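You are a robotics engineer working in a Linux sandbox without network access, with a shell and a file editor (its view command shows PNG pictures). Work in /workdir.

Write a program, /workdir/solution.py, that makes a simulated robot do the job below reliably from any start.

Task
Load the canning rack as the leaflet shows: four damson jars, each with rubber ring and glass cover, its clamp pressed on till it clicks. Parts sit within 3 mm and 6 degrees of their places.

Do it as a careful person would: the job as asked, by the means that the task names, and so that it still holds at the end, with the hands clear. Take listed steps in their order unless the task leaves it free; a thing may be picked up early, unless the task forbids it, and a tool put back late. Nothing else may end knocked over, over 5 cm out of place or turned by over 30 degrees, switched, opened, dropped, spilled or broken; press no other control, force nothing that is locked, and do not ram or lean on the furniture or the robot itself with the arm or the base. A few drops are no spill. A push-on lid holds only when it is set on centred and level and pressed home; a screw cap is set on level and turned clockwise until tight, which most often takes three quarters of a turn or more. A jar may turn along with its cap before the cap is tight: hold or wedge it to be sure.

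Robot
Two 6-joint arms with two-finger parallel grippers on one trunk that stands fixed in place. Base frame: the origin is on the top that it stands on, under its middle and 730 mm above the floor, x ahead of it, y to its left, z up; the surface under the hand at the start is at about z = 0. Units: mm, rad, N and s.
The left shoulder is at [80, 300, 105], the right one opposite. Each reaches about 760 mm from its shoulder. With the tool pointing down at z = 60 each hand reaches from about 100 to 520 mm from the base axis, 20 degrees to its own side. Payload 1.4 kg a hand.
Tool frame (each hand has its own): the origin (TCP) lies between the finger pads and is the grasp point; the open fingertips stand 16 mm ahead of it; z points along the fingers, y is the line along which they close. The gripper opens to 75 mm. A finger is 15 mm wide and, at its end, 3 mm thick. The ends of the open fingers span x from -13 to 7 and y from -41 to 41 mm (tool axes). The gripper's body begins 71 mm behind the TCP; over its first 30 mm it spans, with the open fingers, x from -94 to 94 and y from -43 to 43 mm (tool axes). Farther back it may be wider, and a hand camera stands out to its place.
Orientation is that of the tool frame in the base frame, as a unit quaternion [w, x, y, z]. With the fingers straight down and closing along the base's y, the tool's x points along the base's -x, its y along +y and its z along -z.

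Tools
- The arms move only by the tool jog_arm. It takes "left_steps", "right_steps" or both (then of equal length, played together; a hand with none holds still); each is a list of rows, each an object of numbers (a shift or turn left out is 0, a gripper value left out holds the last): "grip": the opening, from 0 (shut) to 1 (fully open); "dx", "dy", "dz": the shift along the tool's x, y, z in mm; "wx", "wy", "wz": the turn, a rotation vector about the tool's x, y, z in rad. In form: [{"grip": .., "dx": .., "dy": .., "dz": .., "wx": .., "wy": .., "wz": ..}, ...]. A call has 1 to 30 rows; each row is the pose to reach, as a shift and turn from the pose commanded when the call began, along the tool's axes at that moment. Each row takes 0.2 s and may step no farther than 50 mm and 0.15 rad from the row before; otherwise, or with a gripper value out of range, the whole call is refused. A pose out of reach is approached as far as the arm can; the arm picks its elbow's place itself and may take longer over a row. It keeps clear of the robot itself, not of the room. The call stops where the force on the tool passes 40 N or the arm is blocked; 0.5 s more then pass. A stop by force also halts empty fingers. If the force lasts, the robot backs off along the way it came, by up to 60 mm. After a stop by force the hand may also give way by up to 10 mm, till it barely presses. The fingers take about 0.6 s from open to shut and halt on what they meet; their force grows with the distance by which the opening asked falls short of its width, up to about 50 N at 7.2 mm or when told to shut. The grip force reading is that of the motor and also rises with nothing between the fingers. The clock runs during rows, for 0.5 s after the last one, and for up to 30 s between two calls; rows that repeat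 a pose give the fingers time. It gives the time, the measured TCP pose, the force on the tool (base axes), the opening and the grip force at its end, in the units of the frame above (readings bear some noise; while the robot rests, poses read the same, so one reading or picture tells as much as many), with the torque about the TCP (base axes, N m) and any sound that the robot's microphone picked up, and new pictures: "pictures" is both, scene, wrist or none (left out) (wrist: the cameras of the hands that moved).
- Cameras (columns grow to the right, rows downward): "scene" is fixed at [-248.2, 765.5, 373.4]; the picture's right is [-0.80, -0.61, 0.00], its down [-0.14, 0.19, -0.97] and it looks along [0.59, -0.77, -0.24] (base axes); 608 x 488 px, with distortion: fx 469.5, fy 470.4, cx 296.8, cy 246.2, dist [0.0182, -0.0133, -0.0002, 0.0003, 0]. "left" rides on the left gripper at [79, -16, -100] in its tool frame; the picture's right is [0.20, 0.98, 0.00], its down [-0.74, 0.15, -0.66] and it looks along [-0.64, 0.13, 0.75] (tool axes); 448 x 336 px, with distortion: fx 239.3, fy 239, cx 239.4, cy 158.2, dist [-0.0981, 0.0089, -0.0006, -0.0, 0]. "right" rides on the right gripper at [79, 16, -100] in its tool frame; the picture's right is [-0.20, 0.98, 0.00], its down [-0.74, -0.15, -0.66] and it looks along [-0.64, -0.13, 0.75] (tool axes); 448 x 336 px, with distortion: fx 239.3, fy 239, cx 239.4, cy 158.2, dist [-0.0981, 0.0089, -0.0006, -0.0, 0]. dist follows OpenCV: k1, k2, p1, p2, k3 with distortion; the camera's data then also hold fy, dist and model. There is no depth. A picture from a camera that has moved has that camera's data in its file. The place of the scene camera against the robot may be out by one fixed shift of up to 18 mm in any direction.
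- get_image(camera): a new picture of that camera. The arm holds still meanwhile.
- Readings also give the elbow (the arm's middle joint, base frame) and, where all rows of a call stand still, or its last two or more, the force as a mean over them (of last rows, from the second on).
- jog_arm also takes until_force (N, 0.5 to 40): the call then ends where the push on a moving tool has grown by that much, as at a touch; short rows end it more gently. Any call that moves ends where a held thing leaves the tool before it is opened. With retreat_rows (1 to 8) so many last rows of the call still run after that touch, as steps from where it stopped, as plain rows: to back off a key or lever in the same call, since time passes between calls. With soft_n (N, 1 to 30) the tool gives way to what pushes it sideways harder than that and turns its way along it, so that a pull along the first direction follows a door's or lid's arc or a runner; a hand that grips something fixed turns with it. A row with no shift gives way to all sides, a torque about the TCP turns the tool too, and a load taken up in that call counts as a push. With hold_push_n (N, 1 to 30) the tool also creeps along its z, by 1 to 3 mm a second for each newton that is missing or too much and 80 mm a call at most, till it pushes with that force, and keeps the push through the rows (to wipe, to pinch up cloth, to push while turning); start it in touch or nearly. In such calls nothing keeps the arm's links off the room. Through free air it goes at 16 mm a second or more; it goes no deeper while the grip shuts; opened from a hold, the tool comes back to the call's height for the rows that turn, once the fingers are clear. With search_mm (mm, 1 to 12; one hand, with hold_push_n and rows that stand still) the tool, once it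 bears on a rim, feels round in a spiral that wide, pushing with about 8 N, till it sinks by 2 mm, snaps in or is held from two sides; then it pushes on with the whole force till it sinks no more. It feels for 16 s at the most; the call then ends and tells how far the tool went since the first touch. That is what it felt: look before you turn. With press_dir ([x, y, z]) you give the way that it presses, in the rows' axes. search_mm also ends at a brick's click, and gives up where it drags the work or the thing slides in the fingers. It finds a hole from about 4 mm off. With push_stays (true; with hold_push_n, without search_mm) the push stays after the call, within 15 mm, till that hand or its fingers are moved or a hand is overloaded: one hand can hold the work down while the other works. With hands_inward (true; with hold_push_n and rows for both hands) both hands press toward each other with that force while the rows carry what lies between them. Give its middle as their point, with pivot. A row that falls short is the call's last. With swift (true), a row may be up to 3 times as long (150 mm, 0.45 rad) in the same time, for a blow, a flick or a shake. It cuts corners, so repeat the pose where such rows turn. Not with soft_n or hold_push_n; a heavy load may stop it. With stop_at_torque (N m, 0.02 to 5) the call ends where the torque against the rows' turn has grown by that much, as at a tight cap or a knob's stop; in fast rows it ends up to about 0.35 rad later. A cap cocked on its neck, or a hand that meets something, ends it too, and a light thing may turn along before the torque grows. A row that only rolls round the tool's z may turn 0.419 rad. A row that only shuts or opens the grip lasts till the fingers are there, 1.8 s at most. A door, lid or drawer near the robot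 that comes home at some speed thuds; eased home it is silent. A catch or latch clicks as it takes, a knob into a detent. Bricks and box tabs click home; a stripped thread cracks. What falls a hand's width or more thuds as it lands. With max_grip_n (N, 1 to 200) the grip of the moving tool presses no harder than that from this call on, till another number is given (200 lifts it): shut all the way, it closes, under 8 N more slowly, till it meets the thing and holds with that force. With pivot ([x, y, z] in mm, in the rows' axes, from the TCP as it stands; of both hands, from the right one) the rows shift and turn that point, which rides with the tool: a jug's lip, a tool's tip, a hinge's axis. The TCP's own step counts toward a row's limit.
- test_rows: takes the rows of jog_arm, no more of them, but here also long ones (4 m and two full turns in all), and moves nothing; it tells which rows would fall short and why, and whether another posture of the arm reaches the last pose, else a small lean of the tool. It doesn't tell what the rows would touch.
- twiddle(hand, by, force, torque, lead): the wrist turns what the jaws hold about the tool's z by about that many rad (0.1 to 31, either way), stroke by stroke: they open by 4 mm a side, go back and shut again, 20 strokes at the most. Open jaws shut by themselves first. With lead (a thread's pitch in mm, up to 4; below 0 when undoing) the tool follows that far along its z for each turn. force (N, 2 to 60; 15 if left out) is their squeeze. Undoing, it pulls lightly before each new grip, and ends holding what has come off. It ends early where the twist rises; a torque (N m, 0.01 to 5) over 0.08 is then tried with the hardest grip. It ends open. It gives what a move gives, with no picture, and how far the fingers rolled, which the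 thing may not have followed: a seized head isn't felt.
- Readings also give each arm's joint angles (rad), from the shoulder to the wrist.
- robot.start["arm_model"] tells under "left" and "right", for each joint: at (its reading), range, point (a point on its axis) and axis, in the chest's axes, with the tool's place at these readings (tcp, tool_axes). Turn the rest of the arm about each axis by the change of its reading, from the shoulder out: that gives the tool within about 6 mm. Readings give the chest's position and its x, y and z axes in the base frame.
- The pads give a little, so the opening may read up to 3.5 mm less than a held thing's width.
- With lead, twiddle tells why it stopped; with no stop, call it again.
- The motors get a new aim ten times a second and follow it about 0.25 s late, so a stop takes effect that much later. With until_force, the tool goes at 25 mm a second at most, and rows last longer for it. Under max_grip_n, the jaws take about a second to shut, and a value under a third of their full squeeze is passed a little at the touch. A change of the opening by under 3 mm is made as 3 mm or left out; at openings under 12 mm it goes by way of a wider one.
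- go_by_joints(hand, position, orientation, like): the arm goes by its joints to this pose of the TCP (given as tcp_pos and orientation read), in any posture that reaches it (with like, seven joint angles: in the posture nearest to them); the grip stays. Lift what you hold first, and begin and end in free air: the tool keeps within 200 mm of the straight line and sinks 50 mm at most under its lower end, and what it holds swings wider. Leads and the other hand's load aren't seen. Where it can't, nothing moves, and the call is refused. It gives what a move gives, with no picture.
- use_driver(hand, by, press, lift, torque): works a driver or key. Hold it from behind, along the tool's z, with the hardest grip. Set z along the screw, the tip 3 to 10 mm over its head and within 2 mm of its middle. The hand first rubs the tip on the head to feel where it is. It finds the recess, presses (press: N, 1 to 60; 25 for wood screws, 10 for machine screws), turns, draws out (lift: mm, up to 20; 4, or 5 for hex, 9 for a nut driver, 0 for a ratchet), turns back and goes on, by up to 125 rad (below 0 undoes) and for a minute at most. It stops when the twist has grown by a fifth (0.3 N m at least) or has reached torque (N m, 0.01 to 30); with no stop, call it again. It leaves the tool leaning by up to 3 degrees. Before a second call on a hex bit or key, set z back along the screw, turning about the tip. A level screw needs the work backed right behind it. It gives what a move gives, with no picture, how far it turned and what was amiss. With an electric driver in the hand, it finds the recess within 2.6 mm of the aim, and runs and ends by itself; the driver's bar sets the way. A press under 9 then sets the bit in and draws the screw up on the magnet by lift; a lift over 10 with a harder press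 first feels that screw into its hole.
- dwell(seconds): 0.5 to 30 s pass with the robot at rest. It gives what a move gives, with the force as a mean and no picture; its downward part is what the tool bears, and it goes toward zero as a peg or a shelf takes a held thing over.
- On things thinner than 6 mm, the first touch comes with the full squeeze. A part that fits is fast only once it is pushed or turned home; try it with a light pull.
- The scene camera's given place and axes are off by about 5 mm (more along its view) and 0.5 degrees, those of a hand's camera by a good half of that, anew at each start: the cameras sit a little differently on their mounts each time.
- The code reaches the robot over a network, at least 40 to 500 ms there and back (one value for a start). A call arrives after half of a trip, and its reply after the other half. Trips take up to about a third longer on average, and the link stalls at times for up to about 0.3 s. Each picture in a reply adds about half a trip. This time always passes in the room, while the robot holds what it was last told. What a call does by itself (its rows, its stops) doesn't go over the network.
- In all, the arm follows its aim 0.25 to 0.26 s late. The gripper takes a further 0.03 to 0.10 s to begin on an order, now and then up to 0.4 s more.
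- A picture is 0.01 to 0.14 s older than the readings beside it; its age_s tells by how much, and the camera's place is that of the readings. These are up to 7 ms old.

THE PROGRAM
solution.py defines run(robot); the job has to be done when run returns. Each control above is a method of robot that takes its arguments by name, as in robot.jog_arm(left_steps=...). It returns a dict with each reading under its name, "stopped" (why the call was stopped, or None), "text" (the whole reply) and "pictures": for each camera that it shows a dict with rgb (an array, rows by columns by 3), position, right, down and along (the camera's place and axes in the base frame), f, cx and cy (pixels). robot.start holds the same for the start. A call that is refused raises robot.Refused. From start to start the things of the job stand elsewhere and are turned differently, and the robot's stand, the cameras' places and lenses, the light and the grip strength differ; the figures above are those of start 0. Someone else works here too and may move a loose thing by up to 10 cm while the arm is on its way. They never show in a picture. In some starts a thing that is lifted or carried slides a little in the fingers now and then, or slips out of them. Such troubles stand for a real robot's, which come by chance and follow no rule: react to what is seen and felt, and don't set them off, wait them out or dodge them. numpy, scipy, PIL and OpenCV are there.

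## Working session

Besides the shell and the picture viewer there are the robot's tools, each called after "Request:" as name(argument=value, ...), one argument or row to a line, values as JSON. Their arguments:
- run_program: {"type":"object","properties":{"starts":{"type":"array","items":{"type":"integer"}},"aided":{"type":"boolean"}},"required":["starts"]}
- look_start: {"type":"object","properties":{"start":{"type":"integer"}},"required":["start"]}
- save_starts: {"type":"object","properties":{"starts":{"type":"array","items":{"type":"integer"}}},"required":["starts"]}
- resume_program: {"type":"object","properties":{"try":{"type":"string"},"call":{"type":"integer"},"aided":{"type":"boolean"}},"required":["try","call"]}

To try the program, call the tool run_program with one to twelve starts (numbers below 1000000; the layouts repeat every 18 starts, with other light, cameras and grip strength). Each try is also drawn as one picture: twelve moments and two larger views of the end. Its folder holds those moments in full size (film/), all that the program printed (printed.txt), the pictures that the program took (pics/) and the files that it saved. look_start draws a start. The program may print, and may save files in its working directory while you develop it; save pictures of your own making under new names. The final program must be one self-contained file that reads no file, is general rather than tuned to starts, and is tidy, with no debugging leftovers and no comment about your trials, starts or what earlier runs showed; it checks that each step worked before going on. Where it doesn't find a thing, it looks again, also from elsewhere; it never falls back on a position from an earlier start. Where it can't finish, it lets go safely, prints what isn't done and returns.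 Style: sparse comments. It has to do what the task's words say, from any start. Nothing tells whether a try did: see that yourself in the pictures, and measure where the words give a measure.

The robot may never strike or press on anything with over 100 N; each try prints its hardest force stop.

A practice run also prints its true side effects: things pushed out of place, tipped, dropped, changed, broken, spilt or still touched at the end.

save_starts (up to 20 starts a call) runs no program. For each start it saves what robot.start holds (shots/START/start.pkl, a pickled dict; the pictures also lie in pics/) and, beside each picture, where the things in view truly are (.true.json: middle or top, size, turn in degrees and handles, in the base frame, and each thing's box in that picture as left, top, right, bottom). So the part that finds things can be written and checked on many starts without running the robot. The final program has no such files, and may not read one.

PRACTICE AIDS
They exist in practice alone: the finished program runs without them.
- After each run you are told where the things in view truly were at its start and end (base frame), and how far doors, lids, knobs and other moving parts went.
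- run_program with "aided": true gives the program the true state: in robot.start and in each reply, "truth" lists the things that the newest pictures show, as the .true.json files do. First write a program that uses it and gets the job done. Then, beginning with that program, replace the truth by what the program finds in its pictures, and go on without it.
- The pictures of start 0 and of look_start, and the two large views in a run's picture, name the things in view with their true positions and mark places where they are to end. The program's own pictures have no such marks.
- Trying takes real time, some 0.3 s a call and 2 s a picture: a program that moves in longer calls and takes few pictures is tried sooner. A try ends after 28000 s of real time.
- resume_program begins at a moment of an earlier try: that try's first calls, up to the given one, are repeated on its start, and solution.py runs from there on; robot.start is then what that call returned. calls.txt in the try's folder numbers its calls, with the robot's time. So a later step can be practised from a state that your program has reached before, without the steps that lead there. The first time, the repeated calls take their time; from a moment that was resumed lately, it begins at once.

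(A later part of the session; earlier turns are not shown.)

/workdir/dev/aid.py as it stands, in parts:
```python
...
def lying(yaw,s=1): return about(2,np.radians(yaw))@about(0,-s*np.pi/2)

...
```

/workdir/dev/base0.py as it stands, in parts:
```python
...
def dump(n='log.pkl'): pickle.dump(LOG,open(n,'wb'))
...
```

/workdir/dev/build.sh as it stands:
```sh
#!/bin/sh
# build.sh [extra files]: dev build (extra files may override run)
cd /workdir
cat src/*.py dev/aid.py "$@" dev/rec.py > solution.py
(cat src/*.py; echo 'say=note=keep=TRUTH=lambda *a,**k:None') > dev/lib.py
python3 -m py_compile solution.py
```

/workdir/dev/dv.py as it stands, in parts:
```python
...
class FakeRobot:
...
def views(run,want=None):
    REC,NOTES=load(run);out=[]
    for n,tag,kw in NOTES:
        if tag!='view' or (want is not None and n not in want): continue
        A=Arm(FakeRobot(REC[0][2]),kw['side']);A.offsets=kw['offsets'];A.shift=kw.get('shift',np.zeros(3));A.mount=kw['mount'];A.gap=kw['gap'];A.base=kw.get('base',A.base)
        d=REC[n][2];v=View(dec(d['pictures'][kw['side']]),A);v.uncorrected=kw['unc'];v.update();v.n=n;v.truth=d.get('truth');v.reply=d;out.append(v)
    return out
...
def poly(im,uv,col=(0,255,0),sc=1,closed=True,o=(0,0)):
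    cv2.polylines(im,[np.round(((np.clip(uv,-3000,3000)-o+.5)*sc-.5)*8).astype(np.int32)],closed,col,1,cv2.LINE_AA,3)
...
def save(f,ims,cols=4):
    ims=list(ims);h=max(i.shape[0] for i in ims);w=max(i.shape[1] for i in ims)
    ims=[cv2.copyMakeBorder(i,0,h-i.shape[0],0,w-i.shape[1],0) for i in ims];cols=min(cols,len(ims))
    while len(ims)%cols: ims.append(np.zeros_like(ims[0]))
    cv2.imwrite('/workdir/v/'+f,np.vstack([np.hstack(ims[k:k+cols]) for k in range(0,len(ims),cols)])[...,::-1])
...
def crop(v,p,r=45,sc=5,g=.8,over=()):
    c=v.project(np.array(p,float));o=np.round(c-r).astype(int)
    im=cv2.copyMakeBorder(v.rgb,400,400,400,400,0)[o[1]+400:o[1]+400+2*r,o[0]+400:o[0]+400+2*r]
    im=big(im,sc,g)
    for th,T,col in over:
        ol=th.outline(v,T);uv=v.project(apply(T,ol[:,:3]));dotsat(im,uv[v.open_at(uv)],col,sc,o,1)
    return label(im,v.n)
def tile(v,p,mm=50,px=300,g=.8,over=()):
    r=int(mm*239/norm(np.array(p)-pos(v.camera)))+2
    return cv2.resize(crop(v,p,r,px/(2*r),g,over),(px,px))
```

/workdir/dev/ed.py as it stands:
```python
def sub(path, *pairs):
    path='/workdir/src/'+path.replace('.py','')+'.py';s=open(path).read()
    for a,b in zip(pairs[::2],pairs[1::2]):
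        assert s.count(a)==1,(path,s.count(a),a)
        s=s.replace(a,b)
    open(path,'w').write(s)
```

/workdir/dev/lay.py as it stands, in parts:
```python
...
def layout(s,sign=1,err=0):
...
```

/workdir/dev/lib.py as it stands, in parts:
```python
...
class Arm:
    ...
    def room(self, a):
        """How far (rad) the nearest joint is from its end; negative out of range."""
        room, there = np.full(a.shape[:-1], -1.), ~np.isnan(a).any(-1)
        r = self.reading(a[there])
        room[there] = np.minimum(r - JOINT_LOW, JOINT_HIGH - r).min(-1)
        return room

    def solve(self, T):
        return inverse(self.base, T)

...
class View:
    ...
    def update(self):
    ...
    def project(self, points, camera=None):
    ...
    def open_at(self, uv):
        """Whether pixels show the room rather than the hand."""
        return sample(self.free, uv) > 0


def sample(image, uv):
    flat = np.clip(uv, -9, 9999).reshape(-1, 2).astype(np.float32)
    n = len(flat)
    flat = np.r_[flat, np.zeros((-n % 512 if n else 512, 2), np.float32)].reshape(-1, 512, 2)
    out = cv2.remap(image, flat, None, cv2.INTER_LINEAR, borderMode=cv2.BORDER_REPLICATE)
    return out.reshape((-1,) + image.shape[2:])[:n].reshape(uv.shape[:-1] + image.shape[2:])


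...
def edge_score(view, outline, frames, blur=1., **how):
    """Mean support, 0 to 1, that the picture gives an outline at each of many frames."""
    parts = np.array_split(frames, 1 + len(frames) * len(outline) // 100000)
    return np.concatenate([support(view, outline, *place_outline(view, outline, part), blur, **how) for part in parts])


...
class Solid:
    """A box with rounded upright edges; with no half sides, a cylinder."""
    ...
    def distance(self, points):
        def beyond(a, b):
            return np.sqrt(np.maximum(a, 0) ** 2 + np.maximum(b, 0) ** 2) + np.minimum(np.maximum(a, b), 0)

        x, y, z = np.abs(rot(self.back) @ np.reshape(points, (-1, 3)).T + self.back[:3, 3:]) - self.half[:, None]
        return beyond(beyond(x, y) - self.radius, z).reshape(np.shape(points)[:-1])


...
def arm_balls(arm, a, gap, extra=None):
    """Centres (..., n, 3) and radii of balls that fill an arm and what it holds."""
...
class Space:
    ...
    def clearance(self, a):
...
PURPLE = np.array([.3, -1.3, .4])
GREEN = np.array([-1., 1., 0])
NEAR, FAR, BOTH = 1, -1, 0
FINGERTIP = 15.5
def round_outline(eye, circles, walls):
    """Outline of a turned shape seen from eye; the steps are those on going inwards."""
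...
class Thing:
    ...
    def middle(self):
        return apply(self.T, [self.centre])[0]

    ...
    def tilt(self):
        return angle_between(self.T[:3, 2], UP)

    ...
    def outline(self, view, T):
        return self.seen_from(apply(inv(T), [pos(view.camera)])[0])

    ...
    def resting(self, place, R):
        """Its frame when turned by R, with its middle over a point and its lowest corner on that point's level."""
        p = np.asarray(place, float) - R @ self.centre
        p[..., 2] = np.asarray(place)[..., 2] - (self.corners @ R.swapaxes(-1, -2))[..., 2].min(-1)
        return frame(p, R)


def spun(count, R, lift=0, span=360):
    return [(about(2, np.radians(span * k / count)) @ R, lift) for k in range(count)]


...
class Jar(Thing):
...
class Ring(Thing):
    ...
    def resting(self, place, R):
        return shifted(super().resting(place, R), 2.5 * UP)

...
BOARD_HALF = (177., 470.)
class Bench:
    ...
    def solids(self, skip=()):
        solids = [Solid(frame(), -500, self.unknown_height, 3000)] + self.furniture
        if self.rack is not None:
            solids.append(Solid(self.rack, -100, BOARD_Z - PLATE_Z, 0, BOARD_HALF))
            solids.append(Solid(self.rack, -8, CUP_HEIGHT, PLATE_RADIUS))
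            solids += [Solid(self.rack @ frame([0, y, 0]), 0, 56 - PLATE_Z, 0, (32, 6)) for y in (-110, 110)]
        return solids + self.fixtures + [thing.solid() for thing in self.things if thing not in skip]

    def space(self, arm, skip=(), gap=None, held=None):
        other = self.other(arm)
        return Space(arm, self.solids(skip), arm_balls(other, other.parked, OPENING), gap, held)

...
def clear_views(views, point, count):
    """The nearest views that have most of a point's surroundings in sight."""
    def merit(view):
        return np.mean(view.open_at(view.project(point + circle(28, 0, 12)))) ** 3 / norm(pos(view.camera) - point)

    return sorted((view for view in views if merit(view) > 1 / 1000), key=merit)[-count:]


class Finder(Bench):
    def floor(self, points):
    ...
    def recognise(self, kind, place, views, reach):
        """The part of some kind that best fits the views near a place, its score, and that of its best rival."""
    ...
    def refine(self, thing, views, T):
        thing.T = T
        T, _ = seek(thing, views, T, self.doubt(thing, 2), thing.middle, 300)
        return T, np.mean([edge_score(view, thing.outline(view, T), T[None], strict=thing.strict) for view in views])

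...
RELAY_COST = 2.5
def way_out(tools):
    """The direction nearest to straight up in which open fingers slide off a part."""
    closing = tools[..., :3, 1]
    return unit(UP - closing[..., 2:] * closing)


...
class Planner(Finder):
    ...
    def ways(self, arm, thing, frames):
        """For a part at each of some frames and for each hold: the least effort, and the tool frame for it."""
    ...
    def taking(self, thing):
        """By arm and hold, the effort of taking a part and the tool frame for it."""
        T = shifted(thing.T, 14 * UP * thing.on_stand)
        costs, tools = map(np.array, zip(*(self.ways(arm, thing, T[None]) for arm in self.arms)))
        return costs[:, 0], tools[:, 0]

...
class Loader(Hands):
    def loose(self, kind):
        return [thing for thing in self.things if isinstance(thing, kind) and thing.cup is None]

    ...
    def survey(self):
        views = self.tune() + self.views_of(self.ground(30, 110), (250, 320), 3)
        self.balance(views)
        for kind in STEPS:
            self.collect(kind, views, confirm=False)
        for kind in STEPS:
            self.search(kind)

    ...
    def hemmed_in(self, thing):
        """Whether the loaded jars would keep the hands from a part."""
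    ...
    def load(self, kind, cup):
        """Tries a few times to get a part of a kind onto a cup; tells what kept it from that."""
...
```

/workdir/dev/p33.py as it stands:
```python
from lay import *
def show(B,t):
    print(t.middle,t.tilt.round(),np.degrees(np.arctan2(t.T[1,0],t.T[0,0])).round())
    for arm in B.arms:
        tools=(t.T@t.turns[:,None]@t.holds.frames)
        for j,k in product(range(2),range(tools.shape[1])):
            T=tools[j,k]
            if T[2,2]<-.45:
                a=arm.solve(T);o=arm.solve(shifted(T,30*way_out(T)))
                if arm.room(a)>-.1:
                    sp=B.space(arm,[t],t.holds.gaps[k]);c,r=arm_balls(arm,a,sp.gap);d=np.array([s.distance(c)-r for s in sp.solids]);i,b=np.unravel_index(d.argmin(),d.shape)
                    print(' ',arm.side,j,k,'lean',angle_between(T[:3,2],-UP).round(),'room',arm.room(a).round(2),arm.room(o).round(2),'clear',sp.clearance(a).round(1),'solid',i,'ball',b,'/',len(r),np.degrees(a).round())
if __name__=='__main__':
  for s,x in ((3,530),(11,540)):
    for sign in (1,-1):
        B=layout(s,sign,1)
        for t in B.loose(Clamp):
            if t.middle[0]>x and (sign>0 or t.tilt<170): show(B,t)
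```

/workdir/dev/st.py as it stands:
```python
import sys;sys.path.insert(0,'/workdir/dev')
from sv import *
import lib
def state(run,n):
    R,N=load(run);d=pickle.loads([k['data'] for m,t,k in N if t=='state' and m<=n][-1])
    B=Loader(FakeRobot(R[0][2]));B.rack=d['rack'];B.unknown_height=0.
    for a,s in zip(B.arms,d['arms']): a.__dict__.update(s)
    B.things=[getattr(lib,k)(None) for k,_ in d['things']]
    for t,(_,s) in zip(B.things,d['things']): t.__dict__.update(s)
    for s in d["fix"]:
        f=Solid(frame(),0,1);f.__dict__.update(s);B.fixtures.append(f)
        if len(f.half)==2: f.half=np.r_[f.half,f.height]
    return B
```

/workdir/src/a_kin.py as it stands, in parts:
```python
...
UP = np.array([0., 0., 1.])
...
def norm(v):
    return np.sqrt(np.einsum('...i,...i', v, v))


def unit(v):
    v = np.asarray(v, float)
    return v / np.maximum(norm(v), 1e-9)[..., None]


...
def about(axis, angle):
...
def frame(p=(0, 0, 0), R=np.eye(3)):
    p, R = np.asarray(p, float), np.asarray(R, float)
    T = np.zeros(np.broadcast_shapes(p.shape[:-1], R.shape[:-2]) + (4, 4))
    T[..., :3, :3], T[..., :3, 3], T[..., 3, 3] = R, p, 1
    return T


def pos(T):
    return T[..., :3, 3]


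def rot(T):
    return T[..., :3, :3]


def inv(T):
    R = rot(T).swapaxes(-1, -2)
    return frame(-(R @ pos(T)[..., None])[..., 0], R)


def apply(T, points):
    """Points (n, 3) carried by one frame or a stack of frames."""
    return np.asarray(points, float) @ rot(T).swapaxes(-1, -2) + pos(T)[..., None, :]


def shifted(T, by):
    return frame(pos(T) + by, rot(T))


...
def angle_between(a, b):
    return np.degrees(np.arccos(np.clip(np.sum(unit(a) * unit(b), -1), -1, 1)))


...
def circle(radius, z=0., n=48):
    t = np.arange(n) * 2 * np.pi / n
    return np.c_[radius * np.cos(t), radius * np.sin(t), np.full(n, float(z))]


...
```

View /workdir/v/a.png

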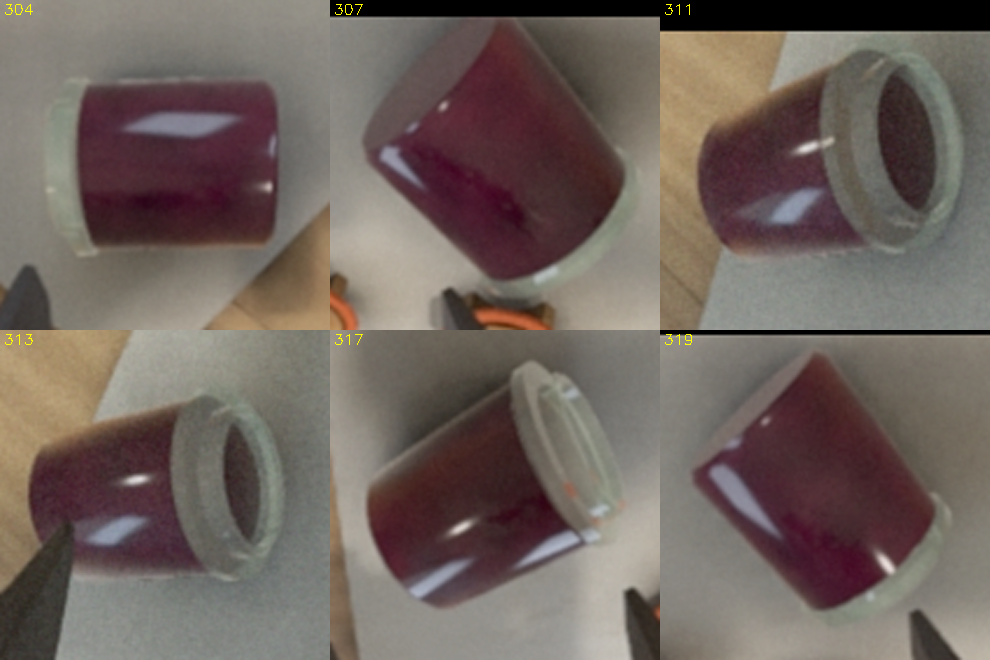

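```bash
cd /workdir/dev; cat > p35.py <<'E'
from p33 import *
def show2(B,t):
    print(t.middle,t.tilt.round(),np.degrees(np.arctan2(t.T[1,0],t.T[0,0])).round());L=[]
    for arm in B.arms:
        tools=(t.T@t.turns[:,None]@t.holds.frames)
        for j,k in product(range(2),range(tools.shape[1])):
            T=tools[j,k]
            if T[2,2]<-.45:
                a=arm.solve(T);o=arm.solve(shifted(T,30*way_out(T)))
                if arm.room(a)>-.1:
                    sp=B.space(arm,[t],t.holds.gaps[k]);c,r=arm_balls(arm,a,sp.gap);d=np.array([s.distance(c)-r for s in sp.solids]);i,b=np.unravel_index(d.argmin(),d.shape)
                    L.append((-sp.clearance(a),f"  {arm.side} {k} lean {angle_between(T[:3,2],-UP):.0f} room {arm.room(a):.2f} {arm.room(o):.2f} clear {sp.clearance(a):.1f} over {sp.clearance(o):.1f} solid {i} {pos(inv(sp.solids[i].back)).round()} ball {b}"))
    for _,l in sorted(L)[:4]: print(l)
if __name__=='__main__':
  for s,sg in ((3,1),(5,-1),(6,-1)):
    B=layout(s,sg,1)
    for t in B.loose(Clamp):
        now=B.taking(t)[0].min()
        if now>3 or t.middle[0]>560 or B.hemmed_in(t): print(s,'now',now,B.hemmed_in(t));show2(B,t)
E
python3 p35.py
```

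```text
3 now 0.9856542738797137 False
[570. -82.  17.] 180.0 112.0
  right 19 lean 42 room 1.26 1.16 clear 2.5 over 30.6 solid 6 [377. 100. -35.] ball 90
  right 21 lean 36 room 1.05 0.94 clear 2.3 over 32.3 solid 6 [377. 100. -35.] ball 90
  right 17 lean 48 room 1.31 1.36 clear -9.5 over 15.5 solid 12 [392. -90.  21.] ball 199
  right 26 lean 54 room 1.16 1.21 clear -13.4 over 2.2 solid 12 [392. -90.  21.] ball 199
3 now 1.021247249705595 True
[535.  42.  19.] 90.0 146.0
  right 35 lean 36 room 0.88 0.76 clear 5.5 over 19.8 solid 6 [377. 100. -35.] ball 90
  right 18 lean 42 room 1.11 1.00 clear 2.5 over 18.6 solid 6 [377. 100. -35.] ball 90
  left 61 lean 36 room 0.96 0.85 clear 2.3 over 32.3 solid 6 [377. 100. -35.] ball 0
  right 16 lean 36 room 0.88 0.77 clear 2.3 over 18.5 solid 6 [377. 100. -35.] ball 90
5 now inf False
[ 177. -371.    7.] 90.0 7.0
  right 53 lean 24 room 0.40 0.27 clear -1.4 over 25.1 solid 11 [ 292. -285.   21.] ball 183
  right 28 lean 0 room 0.48 0.41 clear -5.0 over 25.0 solid 6 [377.  -0. -35.] ball 90
  right 29 lean 20 room 0.34 0.45 clear -6.3 over 3.2 solid 6 [377.  -0. -35.] ball 90
  right 27 lean 20 room 0.43 0.30 clear -6.3 over 23.7 solid 6 [377.  -0. -35.] ball 162
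6 now inf False
[ 166. -359.    7.] 90.0 66.0
  right 27 lean 20 room 0.35 0.22 clear -3.6 over 1.1 solid 6 [ 377. -100.  -35.] ball 165
  right 13 lean 20 room 0.37 0.24 clear -6.0 over -1.5 solid 6 [ 377. -100.  -35.] ball 166
  right 15 lean 36 room 0.21 0.09 clear -17.0 over 5.5 solid 11 [ 292. -385.   21.] ball 183
  right 17 lean 42 room 0.14 0.04 clear -19.7 over -6.1 solid 11 [ 292. -385.   21.] ball 186
```

```bash
cd /workdir/dev && cat > p37.py <<'E'
from st import *
ims=[]
for run,c in (('031_start5',[177,-371,7]),):
    B=state(run,120);R,N=load(run);nk=[n for n,t,k in N if t=='state'][0]
    V=views(run,set(range(nk)));c=np.array(c,float)
    print(pos(B.rack),[(t.middle.round(),t.tilt.round()) for t in B.loose(Clamp)])
    for v in clear_views(V,c,3):
        im=crop(v,c,60,3);o=np.round(v.project(c)-60);poly(im,v.project(apply(B.rack,[[-177,y,-6] for y in np.linspace(-470,-300,20)])),sc=3,closed=False,o=o);ims.append(im)
save('a.png',ims,3)
E
python3 p37.py; grep -n "clamp" ../runs/031_start5/out.txt | head -20 | cut -c1-140
```

```text
[378.8    0.56  18.  ] [(array([ 474., -335.,   19.]), np.float64(90.0)), (array([ 403., -398.,   18.]), np.float64(90.0)), (array([ 182., -374.,   14.]), np.float64(87.0))]
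16:[100] found clamp 0.46 [ 474.47 -334.63   18.81] 90.0
17:[100] found clamp 0.4 [ 402.91 -397.51   18.17] 90.01
18:[100] found clamp 0.35 [ 181.91 -373.94   13.66] 87.31
19:[100] found clamp 0.19 [ 410.96 -391.16   19.18] 90.0
269:[1967] inspect clamp 3 0.48 0.13 [ 404.08 -397.3    18.78] 90.0 TRUE [403.0, -397.0, 19.0] t90 y-70.0
270:[1967] --- clamp [ 404.08 -397.3    18.78] right hold 28 lean 48.0 stop (array([379.46, 210.56,  35.5 ]), np.float64(0.0))
271:[1969] locate clamp 0.76 moved [-1.05  0.22  0.2 ] to [ 396.46 -399.51   18.98]
276:[1986] --- clamp [379.46 210.56  28.5 ] left hold 2 lean 12.0 stop None
277:[1992] locate clamp 0.71 moved [0.47 2.57 0.03] to [379.93 213.13  35.53]
284:[2029] check clamp [-1.2   0.23 -1.05] 1.06 0.57 TRUE [428.0, 52.0, 88.0] t0 y89.0
286:[2035] inspect clamp 3 0.48 0.15 [ 474.22 -334.16   19.  ] 90.0 TRUE [474.0, -334.0, 19.0] t90 y-165.0
287:[2035] --- clamp [ 474.22 -334.16   19.  ] right hold 28 lean 48.0 stop (array([ 513.32, -149.87,   35.5 ]), np.float64(0.0))
288:[2038] locate clamp 0.76 moved [0.25 0.71 0.2 ] to [ 472.73 -326.67   19.2 ]
293:[2059] --- clamp [ 513.32 -149.87   28.5 ] right hold 4 lean 24.0 stop None
294:[2064] locate clamp 0.51 moved [-1.   -5.77 -0.29] to [ 512.32 -155.64   35.21]
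295:[2064] --- clamp [ 512.32 -155.64   28.21] right hold 4 lean 24.01 stop None
296:[2068] locate clamp 0.52 moved [ 3.91 -0.19  0.05] to [ 516.23 -155.83   35.26]
311:[2121] TROUBLE Trouble('the clamp did not go home')
315:[2152] inspect clamp 3 -0.02 -0.03 [309.66 216.66  28.52] 0.0 TRUE [440.0, 10.0, 70.0] t69 y54.0
316:[2159] inspect clamp 6 -0.03 -0.03 [322.31 204.43  28.5 ] 180.0 TRUE [440.0, 10.0, 70.0] t69 y54.0
```

View /workdir/v/a.png

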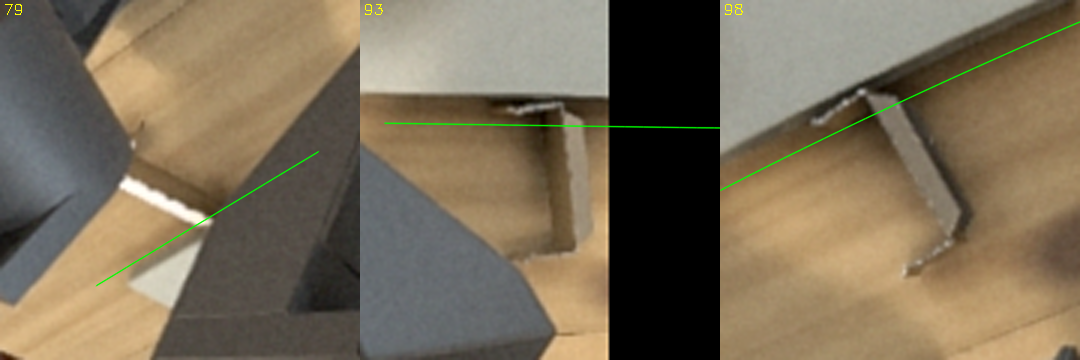

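```bash
cd /workdir/dev; cat > p38.py <<'E'
from st import *
import glob,os
def surv(run):
    R,N=load(run)
    if run.startswith('029'): V,rack,_,_=survey(run);return V,rack
    n,k=[(n,k) for n,t,k in N if t=='state'][0];d=pickle.loads(k['data']);V=views(run,set(range(n+1)))
    for v in V: v.arm.__dict__.update(d['arms'][v.arm.side=='right']);v.update()
    return V,d['rack']
RUNS=[os.path.basename(p) for p in sorted(glob.glob('/workdir/runs/029*')+glob.glob('/workdir/runs/030_start2')+glob.glob('/workdir/runs/030_start13')+glob.glob('/workdir/runs/031_start[145]'))]
if __name__=='__main__':
  M=[]
  for run in RUNS:
    V,rack=surv(run);out=[]
    for ax,s in product((0,1),(-1,1)):
        ds=np.arange(-60,61,1.);H=np.array([177,470.]);sc=0;cn=0
        t=np.linspace(-1,1,60)*(H[1-ax]-50);P=np.zeros((len(ds),60,3));P[...,ax]=s*(H[ax]+ds[:,None]);P[...,1-ax]=t;P[...,2]=-6;P=apply(rack,P)
        for v in V:
            uv=v.project(P);ok=v.open_at(uv).all(0)&(norm(P[60]-pos(v.camera))<450)
            if ok.any():
                c=sample(v.log,uv)[:,ok];w=c[...,0]-c[...,2];sc=sc+np.clip(w[3:]-w[:-3],-.2,.2).sum(1);cn+=ok.sum()
        out.append(f'{H[ax]+ds[np.argmax(sc)]+1.5:.0f}({np.max(sc)/cn:.2f})' if cn else '-')
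    print(run,int(run.split('start')[1])%18,pos(rack)[:2].round(),*out,flush=True)
E
python3 p38.py
```

```text
029_start18 0 [ 378. -100.] 166(0.13) 164(0.17) 462(0.18) 464(0.17)
029_start21 3 [375. 106.] 166(0.14) 164(0.16) 462(0.17) 460(0.17)
029_start23 5 [378.   0.] 166(0.15) 164(0.13) 462(0.14) 460(0.14)
029_start25 7 [ 377. -100.] 164(0.13) 166(0.14) 462(0.14) 462(0.18)
029_start26 8 [328. -52.] 166(0.16) 166(0.16) 460(0.16) 466(0.10)
029_start27 9 [ 378. -201.] 166(0.13) 166(0.17) 464(0.18) 464(0.17)
029_start28 10 [ 377. -201.] 166(0.15) 166(0.16) 460(0.16) 462(0.18)
029_start29 11 [ 377. -201.] 166(0.14) 166(0.17) 460(0.20) 464(0.16)
029_start30 12 [378.  50.] 166(0.15) 166(0.16) 460(0.14) 462(0.16)
029_start32 14 [379.  50.] 166(0.13) 166(0.16) 464(0.16) 462(0.15)
030_start13 13 [378. -50.] 166(0.15) 164(0.14) 460(0.11) 462(0.16)
030_start2 2 [379.   0.] 166(0.18) 164(0.13) 462(0.11) 464(0.18)
031_start1 1 [327. -49.] 166(0.17) 166(0.13) 462(0.18) 462(0.17)
031_start4 4 [378.  -0.] 166(0.16) 166(0.14) 464(0.15) 464(0.17)
031_start5 5 [379.   1.] 166(0.14) 164(0.13) 462(0.18) 458(0.13)
```

```bash
cd /workdir && python3 - <<'E'
import sys;sys.path.insert(0,'dev')
from ed import sub
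sub('g_bench','BOARD_HALF = (177., 470.)','BOARD_HALF = (165., 462.)','BOARD_HALF[0] - 4, 345','BOARD_HALF[0] + 8, 345')
sub('h_find','np.abs(own[..., :2]) + 4 < BOARD_HALF','np.abs(own[..., :2]) < BOARD_HALF','(beyond < 125)','(beyond < 135)')
sub('h_plan','np.arange(-135, 136, 15), np.arange(-420, 421, 15)','np.arange(-120, 121, 15), np.arange(-420, 421, 15)',
'''                onward = np.minimum(onward, RELAY_COST + (between + onward).min(1))
''','''                for _ in range(2):
                    onward = np.minimum(onward, RELAY_COST + (between + onward).min(1))
''')
sub('f_things','''    rests = np.r_[about(2, np.arange(6) * np.pi / 6), about(2, np.arange(12) * np.pi / 6) @ about(0, np.pi / 2)]
''','''    rests = np.array([R for R, _ in spun(6, np.eye(3), 0, 180) + spun(12, about(0, np.pi / 2)) + spun(4, about(0, np.pi), 0, 180)])
''')
E
dev/build.sh; cd dev; cat > p39.py <<'E'
# lying-jar inspections: margin between best and flipped fit, with and without the glass outline
from p38 import *
import re
def cases():
    for run in RUNS+['031_start0','031_start3','031_start7']:
        if run.startswith('029'):
            V,rack,T,C=survey(run)
            for t in T:
                if t['name']=='damson jar' and t['tilt']>80:
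                    vs=clear_views(V,t['c'],6)
                    for sel in (vs[:3],vs[3:]):
                        if sel: yield run,rack,t['c'],sel
        else:
            L=open(f'/workdir/runs/{run}/out.txt').read().splitlines();R,N=load(run);ns=[n for n,t,k in N if t=='view'];rack=state(run,130).rack
            for l in L:
                m=re.match(r'\[(\d+)\] inspect jar (\d+) .*\[(.*?)\] 8\d',l)
                if m: yield run,rack,np.array(m[3].split(),float),views(run,set([n for n in ns if n<=int(m[1])][-3:]))
if __name__=='__main__':
    out=[]
    for run,rack,c,vs in cases():
        B=Loader(FakeRobot(load(run)[0][0][2]));B.rack=rack
        th,s,r=B.recognise(Jar,c,vs,15)
        F=th.T@frame([0,0,59.4],about(0,np.pi));F=th.resting(np.r_[apply(F,[th.centre])[0][:2],B.floor(c)],about(2,np.pi)@rot(th.T))
        F=shifted(F,np.r_[(apply(th.T,[[0,0,29.7]])-apply(F,[[0,0,29.7]]))[0,:2],0]);T=th.T;F,sf=B.refine(th,vs,F)
        for v in vs: v.reply=None;v.arm.robot=None
        out.append((run,vs,T,s,F,sf))
    pickle.dump(out,open('/tmp/lying.pkl','wb'));print(len(out),[(round(o[3],2),round(o[5],2)) for o in out])
E
python3 p39.py | sed 's/np.float[0-9]*//g; s/[()]//g'
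```

```text
Traceback (most recent call last):
  File "/workdir/dev/p39.py", line 20, in <module>
    for run,rack,c,vs in cases():
                         ~~~~~^^
  File "/workdir/dev/p39.py", line 14, in cases
    L=open(f'/workdir/runs/{run}/out.txt').read().splitlines();R,N=load(run);ns=[n for n,t,k in N if t=='view'];rack=state(run,130).rack
                                                                                                                     ~~~~~^^^^^^^^^
  File "/workdir/dev/st.py", line 5, in state
    R,N=load(run);d=pickle.loads([k['data'] for m,t,k in N if t=='state' and m<=n][-1])
                                 ~~~~~~~~~~~~~~~~~~~~~~~~~~~~~~~~~~~~~~~~~~~~~~~~~^^^^
IndexError: list index out of range
```

```bash
cd /workdir/dev && sed -i 's/state(run,130)/state(run,9999)/' p39.py && python3 p39.py | sed 's/np.float[0-9]*//g; s/[()]//g'; cat > p40.py <<'E'
from st import *
D=pickle.load(open('/tmp/lying.pkl','rb'));th=Jar(None)
def glass(eye,step):
    up=eye[2]>65
    return round_outline(eye,[(29,65,FAR if up else NEAR,step)]+[(22,70,FAR if up else NEAR,step)]*int(eye[2]>20),[(29,58,65,step)])
def region(v,T):
    eye=apply(inv(T),[pos(v.camera)])[0];P=circle(28.5,62,48);P=P[(unit(P[:,:2])@unit(eye[:2]))>.3]
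    a,b=(v.project(apply(T,P+[0,0,d])) for d in (0,24));ok=v.open_at(a)&v.open_at(b)
    c=sample(v.log,a)[ok]-sample(v.log,b)[ok]
    return np.clip(c[:,1]-c[:,0],-.1,.1).mean() if ok.any() else 0
for run,vs,T,s,F,sf in D:
    o=[]
    for step in (GREEN,):
        o.append([np.mean([edge_score(v,glass(apply(inv(X),[pos(v.camera)])[0],step),X[None]) for v in vs]) for X in (T,F)])
    o.append([np.mean([region(v,X) for v in vs])*10 for X in (T,F)])
    print(run[-7:],np.array([s,sf]),*np.array(o))
E
python3 p40.py
```

```text
28 [0.47, 0.36, 0.53, 0.39, 0.85, 0.83, 0.64, 0.47, 0.64, 0.52, 0.57, 0.56, 0.66, 0.61, 0.66, 0.48, 0.8, 0.6, 0.76, 0.68, 0.56, 0.37, 0.63, 0.52, 0.74, 0.51, 0.64, 0.37, 0.55, 0.52, 0.52, 0.46, 0.67, 0.54, 0.58, 0.38, 0.36, 0.24, 0.47, 0.41, 0.47, 0.36, 0.53, 0.41, 0.63, 0.45, 0.71, 0.53, 0.8, 0.64, 0.55, 0.55, 0.63, 0.48, 0.57, 0.45]
start18 [0.47 0.36] [ 0.36 -0.22] [ 0.44 -0.6 ]
start21 [0.53 0.39] [ 0.32 -0.1 ] [ 0.04 -0.53]
start21 [0.85 0.83] [0.28 0.01] [0.96 0.  ]
start21 [0.64 0.47] [0.12 0.  ] [ 0.34 -0.21]
start23 [0.64 0.52] [ 0.33 -0.05] [ 0.37 -0.36]
start23 [0.57 0.56] [-0.04 -0.03] [-0.07  0.03]
start26 [0.66 0.61] [-0.16  0.3 ] [-1.    0.94]
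start27 [0.66 0.48] [ 0.19 -0.03] [ 0.   -0.67]
start27 [0.8 0.6] [ 0.2  -0.07] [ 0.91 -0.77]
start27 [0.76 0.68] [-0.01  0.19] [-1.    0.93]
start28 [0.56 0.37] [ 0.33 -0.19] [ 0.5  -0.35]
start28 [0.63 0.52] [ 0.25 -0.04] [ 0.37 -0.71]
start30 [0.74 0.51] [ 0.32 -0.07] [ 0.75 -0.75]
start30 [0.64 0.37] [ 0.3  -0.07] [ 0.26 -0.88]
start32 [0.55 0.52] [0.27 0.02] [ 0.91 -0.56]
start32 [0.52 0.46] [-0.1  -0.08] [-0.12  0.09]
start32 [0.67 0.54] [ 0.19 -0.12] [ 0.32 -0.69]
_start2 [0.58 0.38] [ 0.38 -0.01] [ 0.88 -0.55]
_start2 [0.36 0.24] [ 0.27 -0.11] [ 0.63 -0.68]
_start2 [0.47 0.41] [ 0.33 -0.1 ] [ 0.8  -0.73]
_start5 [0.47 0.36] [ 0.2  -0.13] [ 0.75 -0.91]
_start0 [0.53 0.41] [ 0.29 -0.15] [ 0.91 -0.57]
_start3 [0.63 0.45] [ 0.32 -0.07] [ 0.52 -0.38]
_start3 [0.71 0.53] [ 0.29 -0.05] [ 0.43 -0.65]
_start3 [0.8  0.64] [0.15 0.  ] [ 0.46 -0.01]
_start3 [0.55 0.55] [ 0.09 -0.  ] [-0.12  0.06]
_start3 [0.63 0.48] [ 0.05 -0.01] [0.14 0.29]
_start3 [0.57 0.45] [ 0.09 -0.02] [-0.04 -0.26]
```

```bash
cd /workdir/dev && cat > p41.py <<'E'
from st import *
D=pickle.load(open('/tmp/lying.pkl','rb'));th=Jar(None);ims=[]
for i in (25,26,5,15):
    run,vs,T,s,F,sf=D[i]
    for v in (vs*3)[:3]: ims.append(tile(v,apply(T,[th.centre])[0],55,260,over=[(th,T,(0,255,0))]))
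save('a.png',ims,6)
E
python3 p41.py
```

```text
(no output)
```

View /workdir/v/a.png

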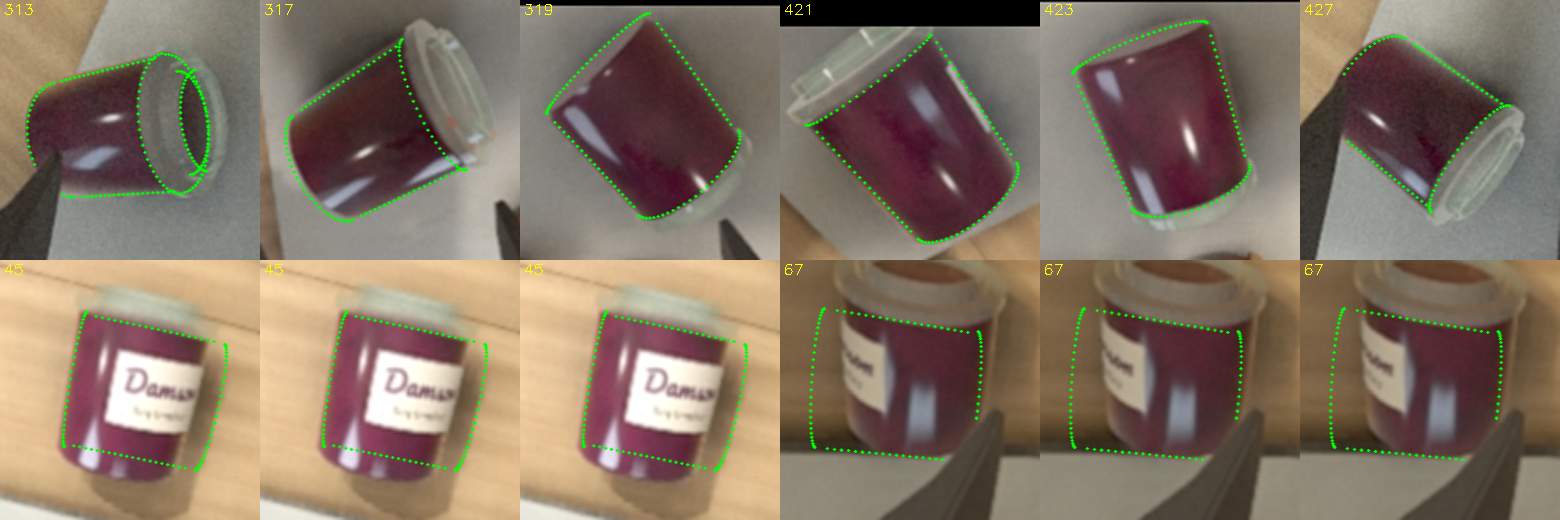

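```bash
cd /workdir && python3 - <<'E'
import sys;sys.path.insert(0,'dev')
from ed import sub
sub('f_things','''    def solid(self):
        return Solid(self.T, self.low, self.high, self.radius)
''','''    def score(self, view, T):
        return edge_score(view, self.outline(view, T), T[None], strict=self.strict)[0]

    def solid(self):
        return Solid(self.T, self.low, self.high, self.radius)
''','''        return round_outline(eye, circles, [(26.2, 4, 56, PURPLE)] * int(slant > 38))
''','''        return round_outline(eye, circles, [(26.2, 4, 56, PURPLE)] * int(slant > 38))

    def score(self, view, T):
        """With the faint glass of the flange, which tells the mouth from the bottom."""
        eye = apply(inv(T), [pos(view.camera)])[0]
        side = FAR if eye[2] > 65 else NEAR
        glass = round_outline(eye, [(29, 65, side, GREEN)] + [(22, 70, side, GREEN)] * int(eye[2] > 20), [(29, 58, 65, GREEN)])
        return super().score(view, T) + .7 * edge_score(view, glass, T[None])[0]
''')
sub('h_find','''np.mean([edge_score(view, thing.outline(view, T), T[None], strict=thing.strict) for view in views])''','''np.mean([thing.score(view, T) for view in views])''',
'or not isinstance(thing, Clamp)):','or isinstance(thing, (Ring, Cover))):')
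E
dev/build.sh; cd dev; (timeout 560 python3 lay.py 2 3 5 6 0 > /tmp/l1 2>&1 & timeout 560 python3 lay.py 1 7 8 11 14 15 16 17 > /tmp/l2 2>&1; wait); sed 's/ ri:.* co:[lr0-9]*//' /tmp/l1 /tmp/l2 | cut -c1-170
```

```text
3 1 r16 ja:l1 ja:l2 ja:l18 ja:r6r18 cl:r8l2 cl:r20l8l4 cl:r21l20r8l2 cl:r14r8l2 48s
3 -1 r7 ja:l1 ja:l1 ja:l19l17 ja:l5l17 cl:r43l2 cl:r20l43l2 cl:r21l20r8l0 cl:r40r4 43s
5 1  ja:l1 ja:l2 ja:l1 ja:l18 cl:r16l43l2 cl:r40r2 cl:r40r2 cl:r54r41r2 37s
Not done: cup 4 lacks its clamp and what goes on it (no way to take the clamp there).
5 -1  ja:l1 ja:l2 ja:l1 ja:r9 cl:r12r43l2 cl:r12r43r4 cl:r11r43l2 cl:!! cl:!! cl:!! cl:!! cl:!! cl:!! cl:!! cl:!! 36s
6 1  ja:l2 ja:r3 ja:l13 ja:l11 cl:r40r4 cl:r9r43r2 cl:r57r8r2 cl:r53r36r2 41s
Not done: cup 4 lacks its clamp and what goes on it (no way to take the clamp there).
6 -1  ja:l2 ja:r3 ja:l1 ja:r11 cl:r14r8r4 cl:r14r8r2 cl:r56r8r2 cl:!! cl:!! cl:!! cl:!! cl:!! cl:!! cl:!! cl:!! 35s
0 1  ja:r3 ja:l14 ja:l13 ja:l20l17 cl:r11r43r4 cl:r8r2 cl:r12r8r2 cl:r58r8r2 39s
0 -1  ja:l2 ja:l14 ja:l13 ja:l6l17 cl:r8r4 cl:r12r8r2 cl:r11r43r2 cl:r8r2 36s
7 1  ja:l2 ja:r2 ja:l1 ja:r1 cl:r12r8r4 cl:r14r8r2 cl:r8r2 cl:r54l8r2 45s
8 1  ja:l2 ja:r1 ja:l1 ja:l9 cl:r12r43r4 cl:r14r43r2 cl:r8r2 cl:r54r8r2 44s
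11 1  ja:r1 ja:r1 ja:r2 ja:r3 cl:r9l43r2 cl:r11r43r2 cl:r60r43r2 cl:r27r43r2 44s
14 1  ja:l1 ja:l2 ja:l18 ja:l20l18 cl:r12r43l2 cl:r40r4 cl:r14r43l2 cl:r8l2 34s
15 1  ja:l1 ja:r2 ja:l1 ja:l1 cl:r11r43l2 cl:r11r43r4 cl:r43l2 cl:r13r41r2 37s
16 1  ja:r1 ja:r1 ja:l3 ja:r2 cl:r12r43r2 cl:r14r43r2 cl:r11r43r2 cl:r55r43r2 41s
17 1  ja:l2 ja:r1 ja:l13 ja:r2 cl:r11r43r4 cl:r40r2 cl:r12r8r2 cl:r31r2 34s
```

```bash
cd /workdir/dev && sed -i 's/((3,1),(5,-1),(6,-1))/((5,-1),(6,-1))/' p35.py && python3 p35.py
```

```text
5 now inf False
[ 177. -371.    7.] 90.0 7.0
  right 53 lean 24 room 0.40 0.27 clear -1.4 over 26.7 solid 11 [ 292. -285.   21.] ball 183
  right 29 lean 20 room 0.34 0.45 clear -4.6 over 3.2 solid 6 [377.  -0. -35.] ball 109
  right 28 lean 0 room 0.48 0.41 clear -5.0 over 25.0 solid 6 [377.  -0. -35.] ball 145
  right 9 lean 20 room 0.33 0.44 clear -5.7 over 3.8 solid 6 [377.  -0. -35.] ball 163
6 now inf False
[ 166. -359.    7.] 90.0 66.0
  right 27 lean 20 room 0.35 0.22 clear -3.6 over 1.1 solid 0 [  -0.   -0. -250.] ball 72
  right 13 lean 20 room 0.37 0.24 clear -6.0 over -1.5 solid 0 [  -0.   -0. -250.] ball 72
  right 15 lean 36 room 0.21 0.09 clear -17.0 over 5.5 solid 11 [ 292. -385.   21.] ball 183
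  right 17 lean 42 room 0.14 0.04 clear -19.7 over -6.1 solid 11 [ 292. -385.   21.] ball 186
```

```bash
cd /workdir && python3 - <<'E'
import sys;sys.path.insert(0,'dev')
from ed import sub
sub('f_things','''        self.frames = frame(tips - FINGERTIP * axes[..., 2], axes)
''','''        self.frames = frame(tips - FINGERTIP * axes[..., 2], axes)

    def picked(self, indices):
        holds = copy(self)
        holds.__dict__ = {name: values[indices] for name, values in vars(self).items()}
        return holds

    def varied(self, shallower):
        """These holds, followed by some that lean a little otherwise or go less deep."""
        changes = np.array([frame([0, 0, FINGERTIP - back], about(1, np.radians(lean))) @ frame([0, 0, -FINGERTIP])
                            for back, lean in product((0, shallower), (0, -4, 4, -8, 8, -12, 12))])
        holds = self.picked(np.tile(np.arange(len(self.costs)), len(changes)))
        holds.frames = (self.frames @ changes[:, None]).reshape(-1, 4, 4)
        holds.costs[len(self.costs):] += 1
        return holds
''')
sub('h_plan','''    def ways(self, arm, thing, frames):''','''    def ways(self, arm, thing, frames, leeway=0):''',
'tools[k][:, own], gap, [thing])','tools[k][:, own], gap, [thing], leeway)',
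'''    def taking(self, thing):''','''    def taking(self, thing, leeway=0):''','thing, T[None]) for','thing, T[None], leeway) for',
'''    def seating(self''','''    def tight_taking(self, thing):
        """As taking, but adds the best of many more holds if none of the usual ones will do."""
        usual = thing.holds = type(thing).holds
        costs, tools = self.taking(thing)
        if costs.min() < 4:
            return costs, tools
        thing.holds = usual.varied(min(2, (thing.high - thing.low) / 5))
        costs, tools = self.taking(thing, 1.3)
        best = np.r_[:len(usual.costs), np.argsort(costs.min(0))[:12]]
        thing.holds = thing.holds.picked(best)
        return costs[:, best], tools[:, best]

    def seating(self''','''(first, tools), last = self.taking(thing), self''','''(first, tools), last = self.tight_taking(thing), self''')
sub('j_job','''        first = np.array([self.taking(thing)[0] for thing in things])[:, None]
''','''        first = np.array([self.taking(kind(thing.T), skip=thing)[0] for thing in things])[:, None]
''') if 0 else None
sub('j_job','''        first = np.array([self.taking(thing)[0] for thing in things])[:, None]
''','''        for thing in things:
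            thing.holds = kind.holds
        first = np.array([self.taking(thing)[0] for thing in things])[:, None]
''')
E
dev/build.sh; cd dev; (timeout 560 python3 lay.py 2 5 9 10 > /tmp/l1 2>&1 & timeout 560 python3 lay.py 2 6 12 14 > /tmp/l2 2>&1; wait); sed 's/ ri:.* co:[lr0-9]*//' /tmp/l1 /tmp/l2 | cut -c1-170
```

```text
5 1  ja:l1 ja:l2 ja:l1 ja:l18 cl:r16l43l2 cl:r40r2 cl:r40r2 cl:r54r41r2 38s
5 -1  ja:l1 ja:l2 ja:l1 ja:r9 cl:r12r43l2 cl:r12r43r4 cl:r11r43l2 cl:r65r40r2 47s
9 1  ja:r1 ja:r2 ja:l18 ja:l5l17 cl:r2 cl:r8r2 cl:r14r43r2 cl:r59r43r2 33s
9 -1  ja:r1 ja:r2 ja:r18 ja:l19l17 cl:r2 cl:r12r43r2 cl:r40r0 cl:r58r43r0 35s
10 1  ja:r2 ja:r2 ja:l10 ja:r1 cl:r43r2 cl:r12r43r2 cl:r14r43r2 cl:r40r0 39s
10 -1  ja:r2 ja:r1 ja:r2 ja:l18 cl:r12r43r2 cl:r11r43r2 cl:r40r2 cl:r16l8r2 43s
6 1  ja:l2 ja:r3 ja:l13 ja:l11 cl:r40r4 cl:r9r43r2 cl:r57r8r2 cl:r53r36r2 44s
6 -1  ja:l2 ja:r3 ja:l1 ja:r11 cl:r14r8r4 cl:r14r8r2 cl:r56r8r2 cl:r64l38r2 45s
12 1  ja:l1 ja:l2 ja:r9 ja:l9 cl:r11r43l2 cl:r9r43r4 cl:r43l2 cl:r12r8l2 38s
12 -1  ja:l1 ja:l2 ja:r20r18 ja:l20l18 cl:r12r43l2 cl:r12r43r4 cl:r11r43l2 cl:r11r41r2 46s
14 1  ja:l1 ja:l2 ja:l18 ja:l20l18 cl:r12r43l2 cl:r40r4 cl:r14r43l2 cl:r8l2 38s
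14 -1  ja:l2 ja:l2 ja:l18 ja:l5l17 cl:r13r43l2 cl:r11r43r4 cl:r12r43l2 cl:l58r40r2 44s
```

```bash
cd /workdir && rm -rf dev/src_v3 && cp -r src dev/src_v3 && dev/build.sh; df -h /workdir | tail -1; du -sh runs
```

```text
/dev/vda        252G  4.7G   77G   6% /
3.2G	runs
```

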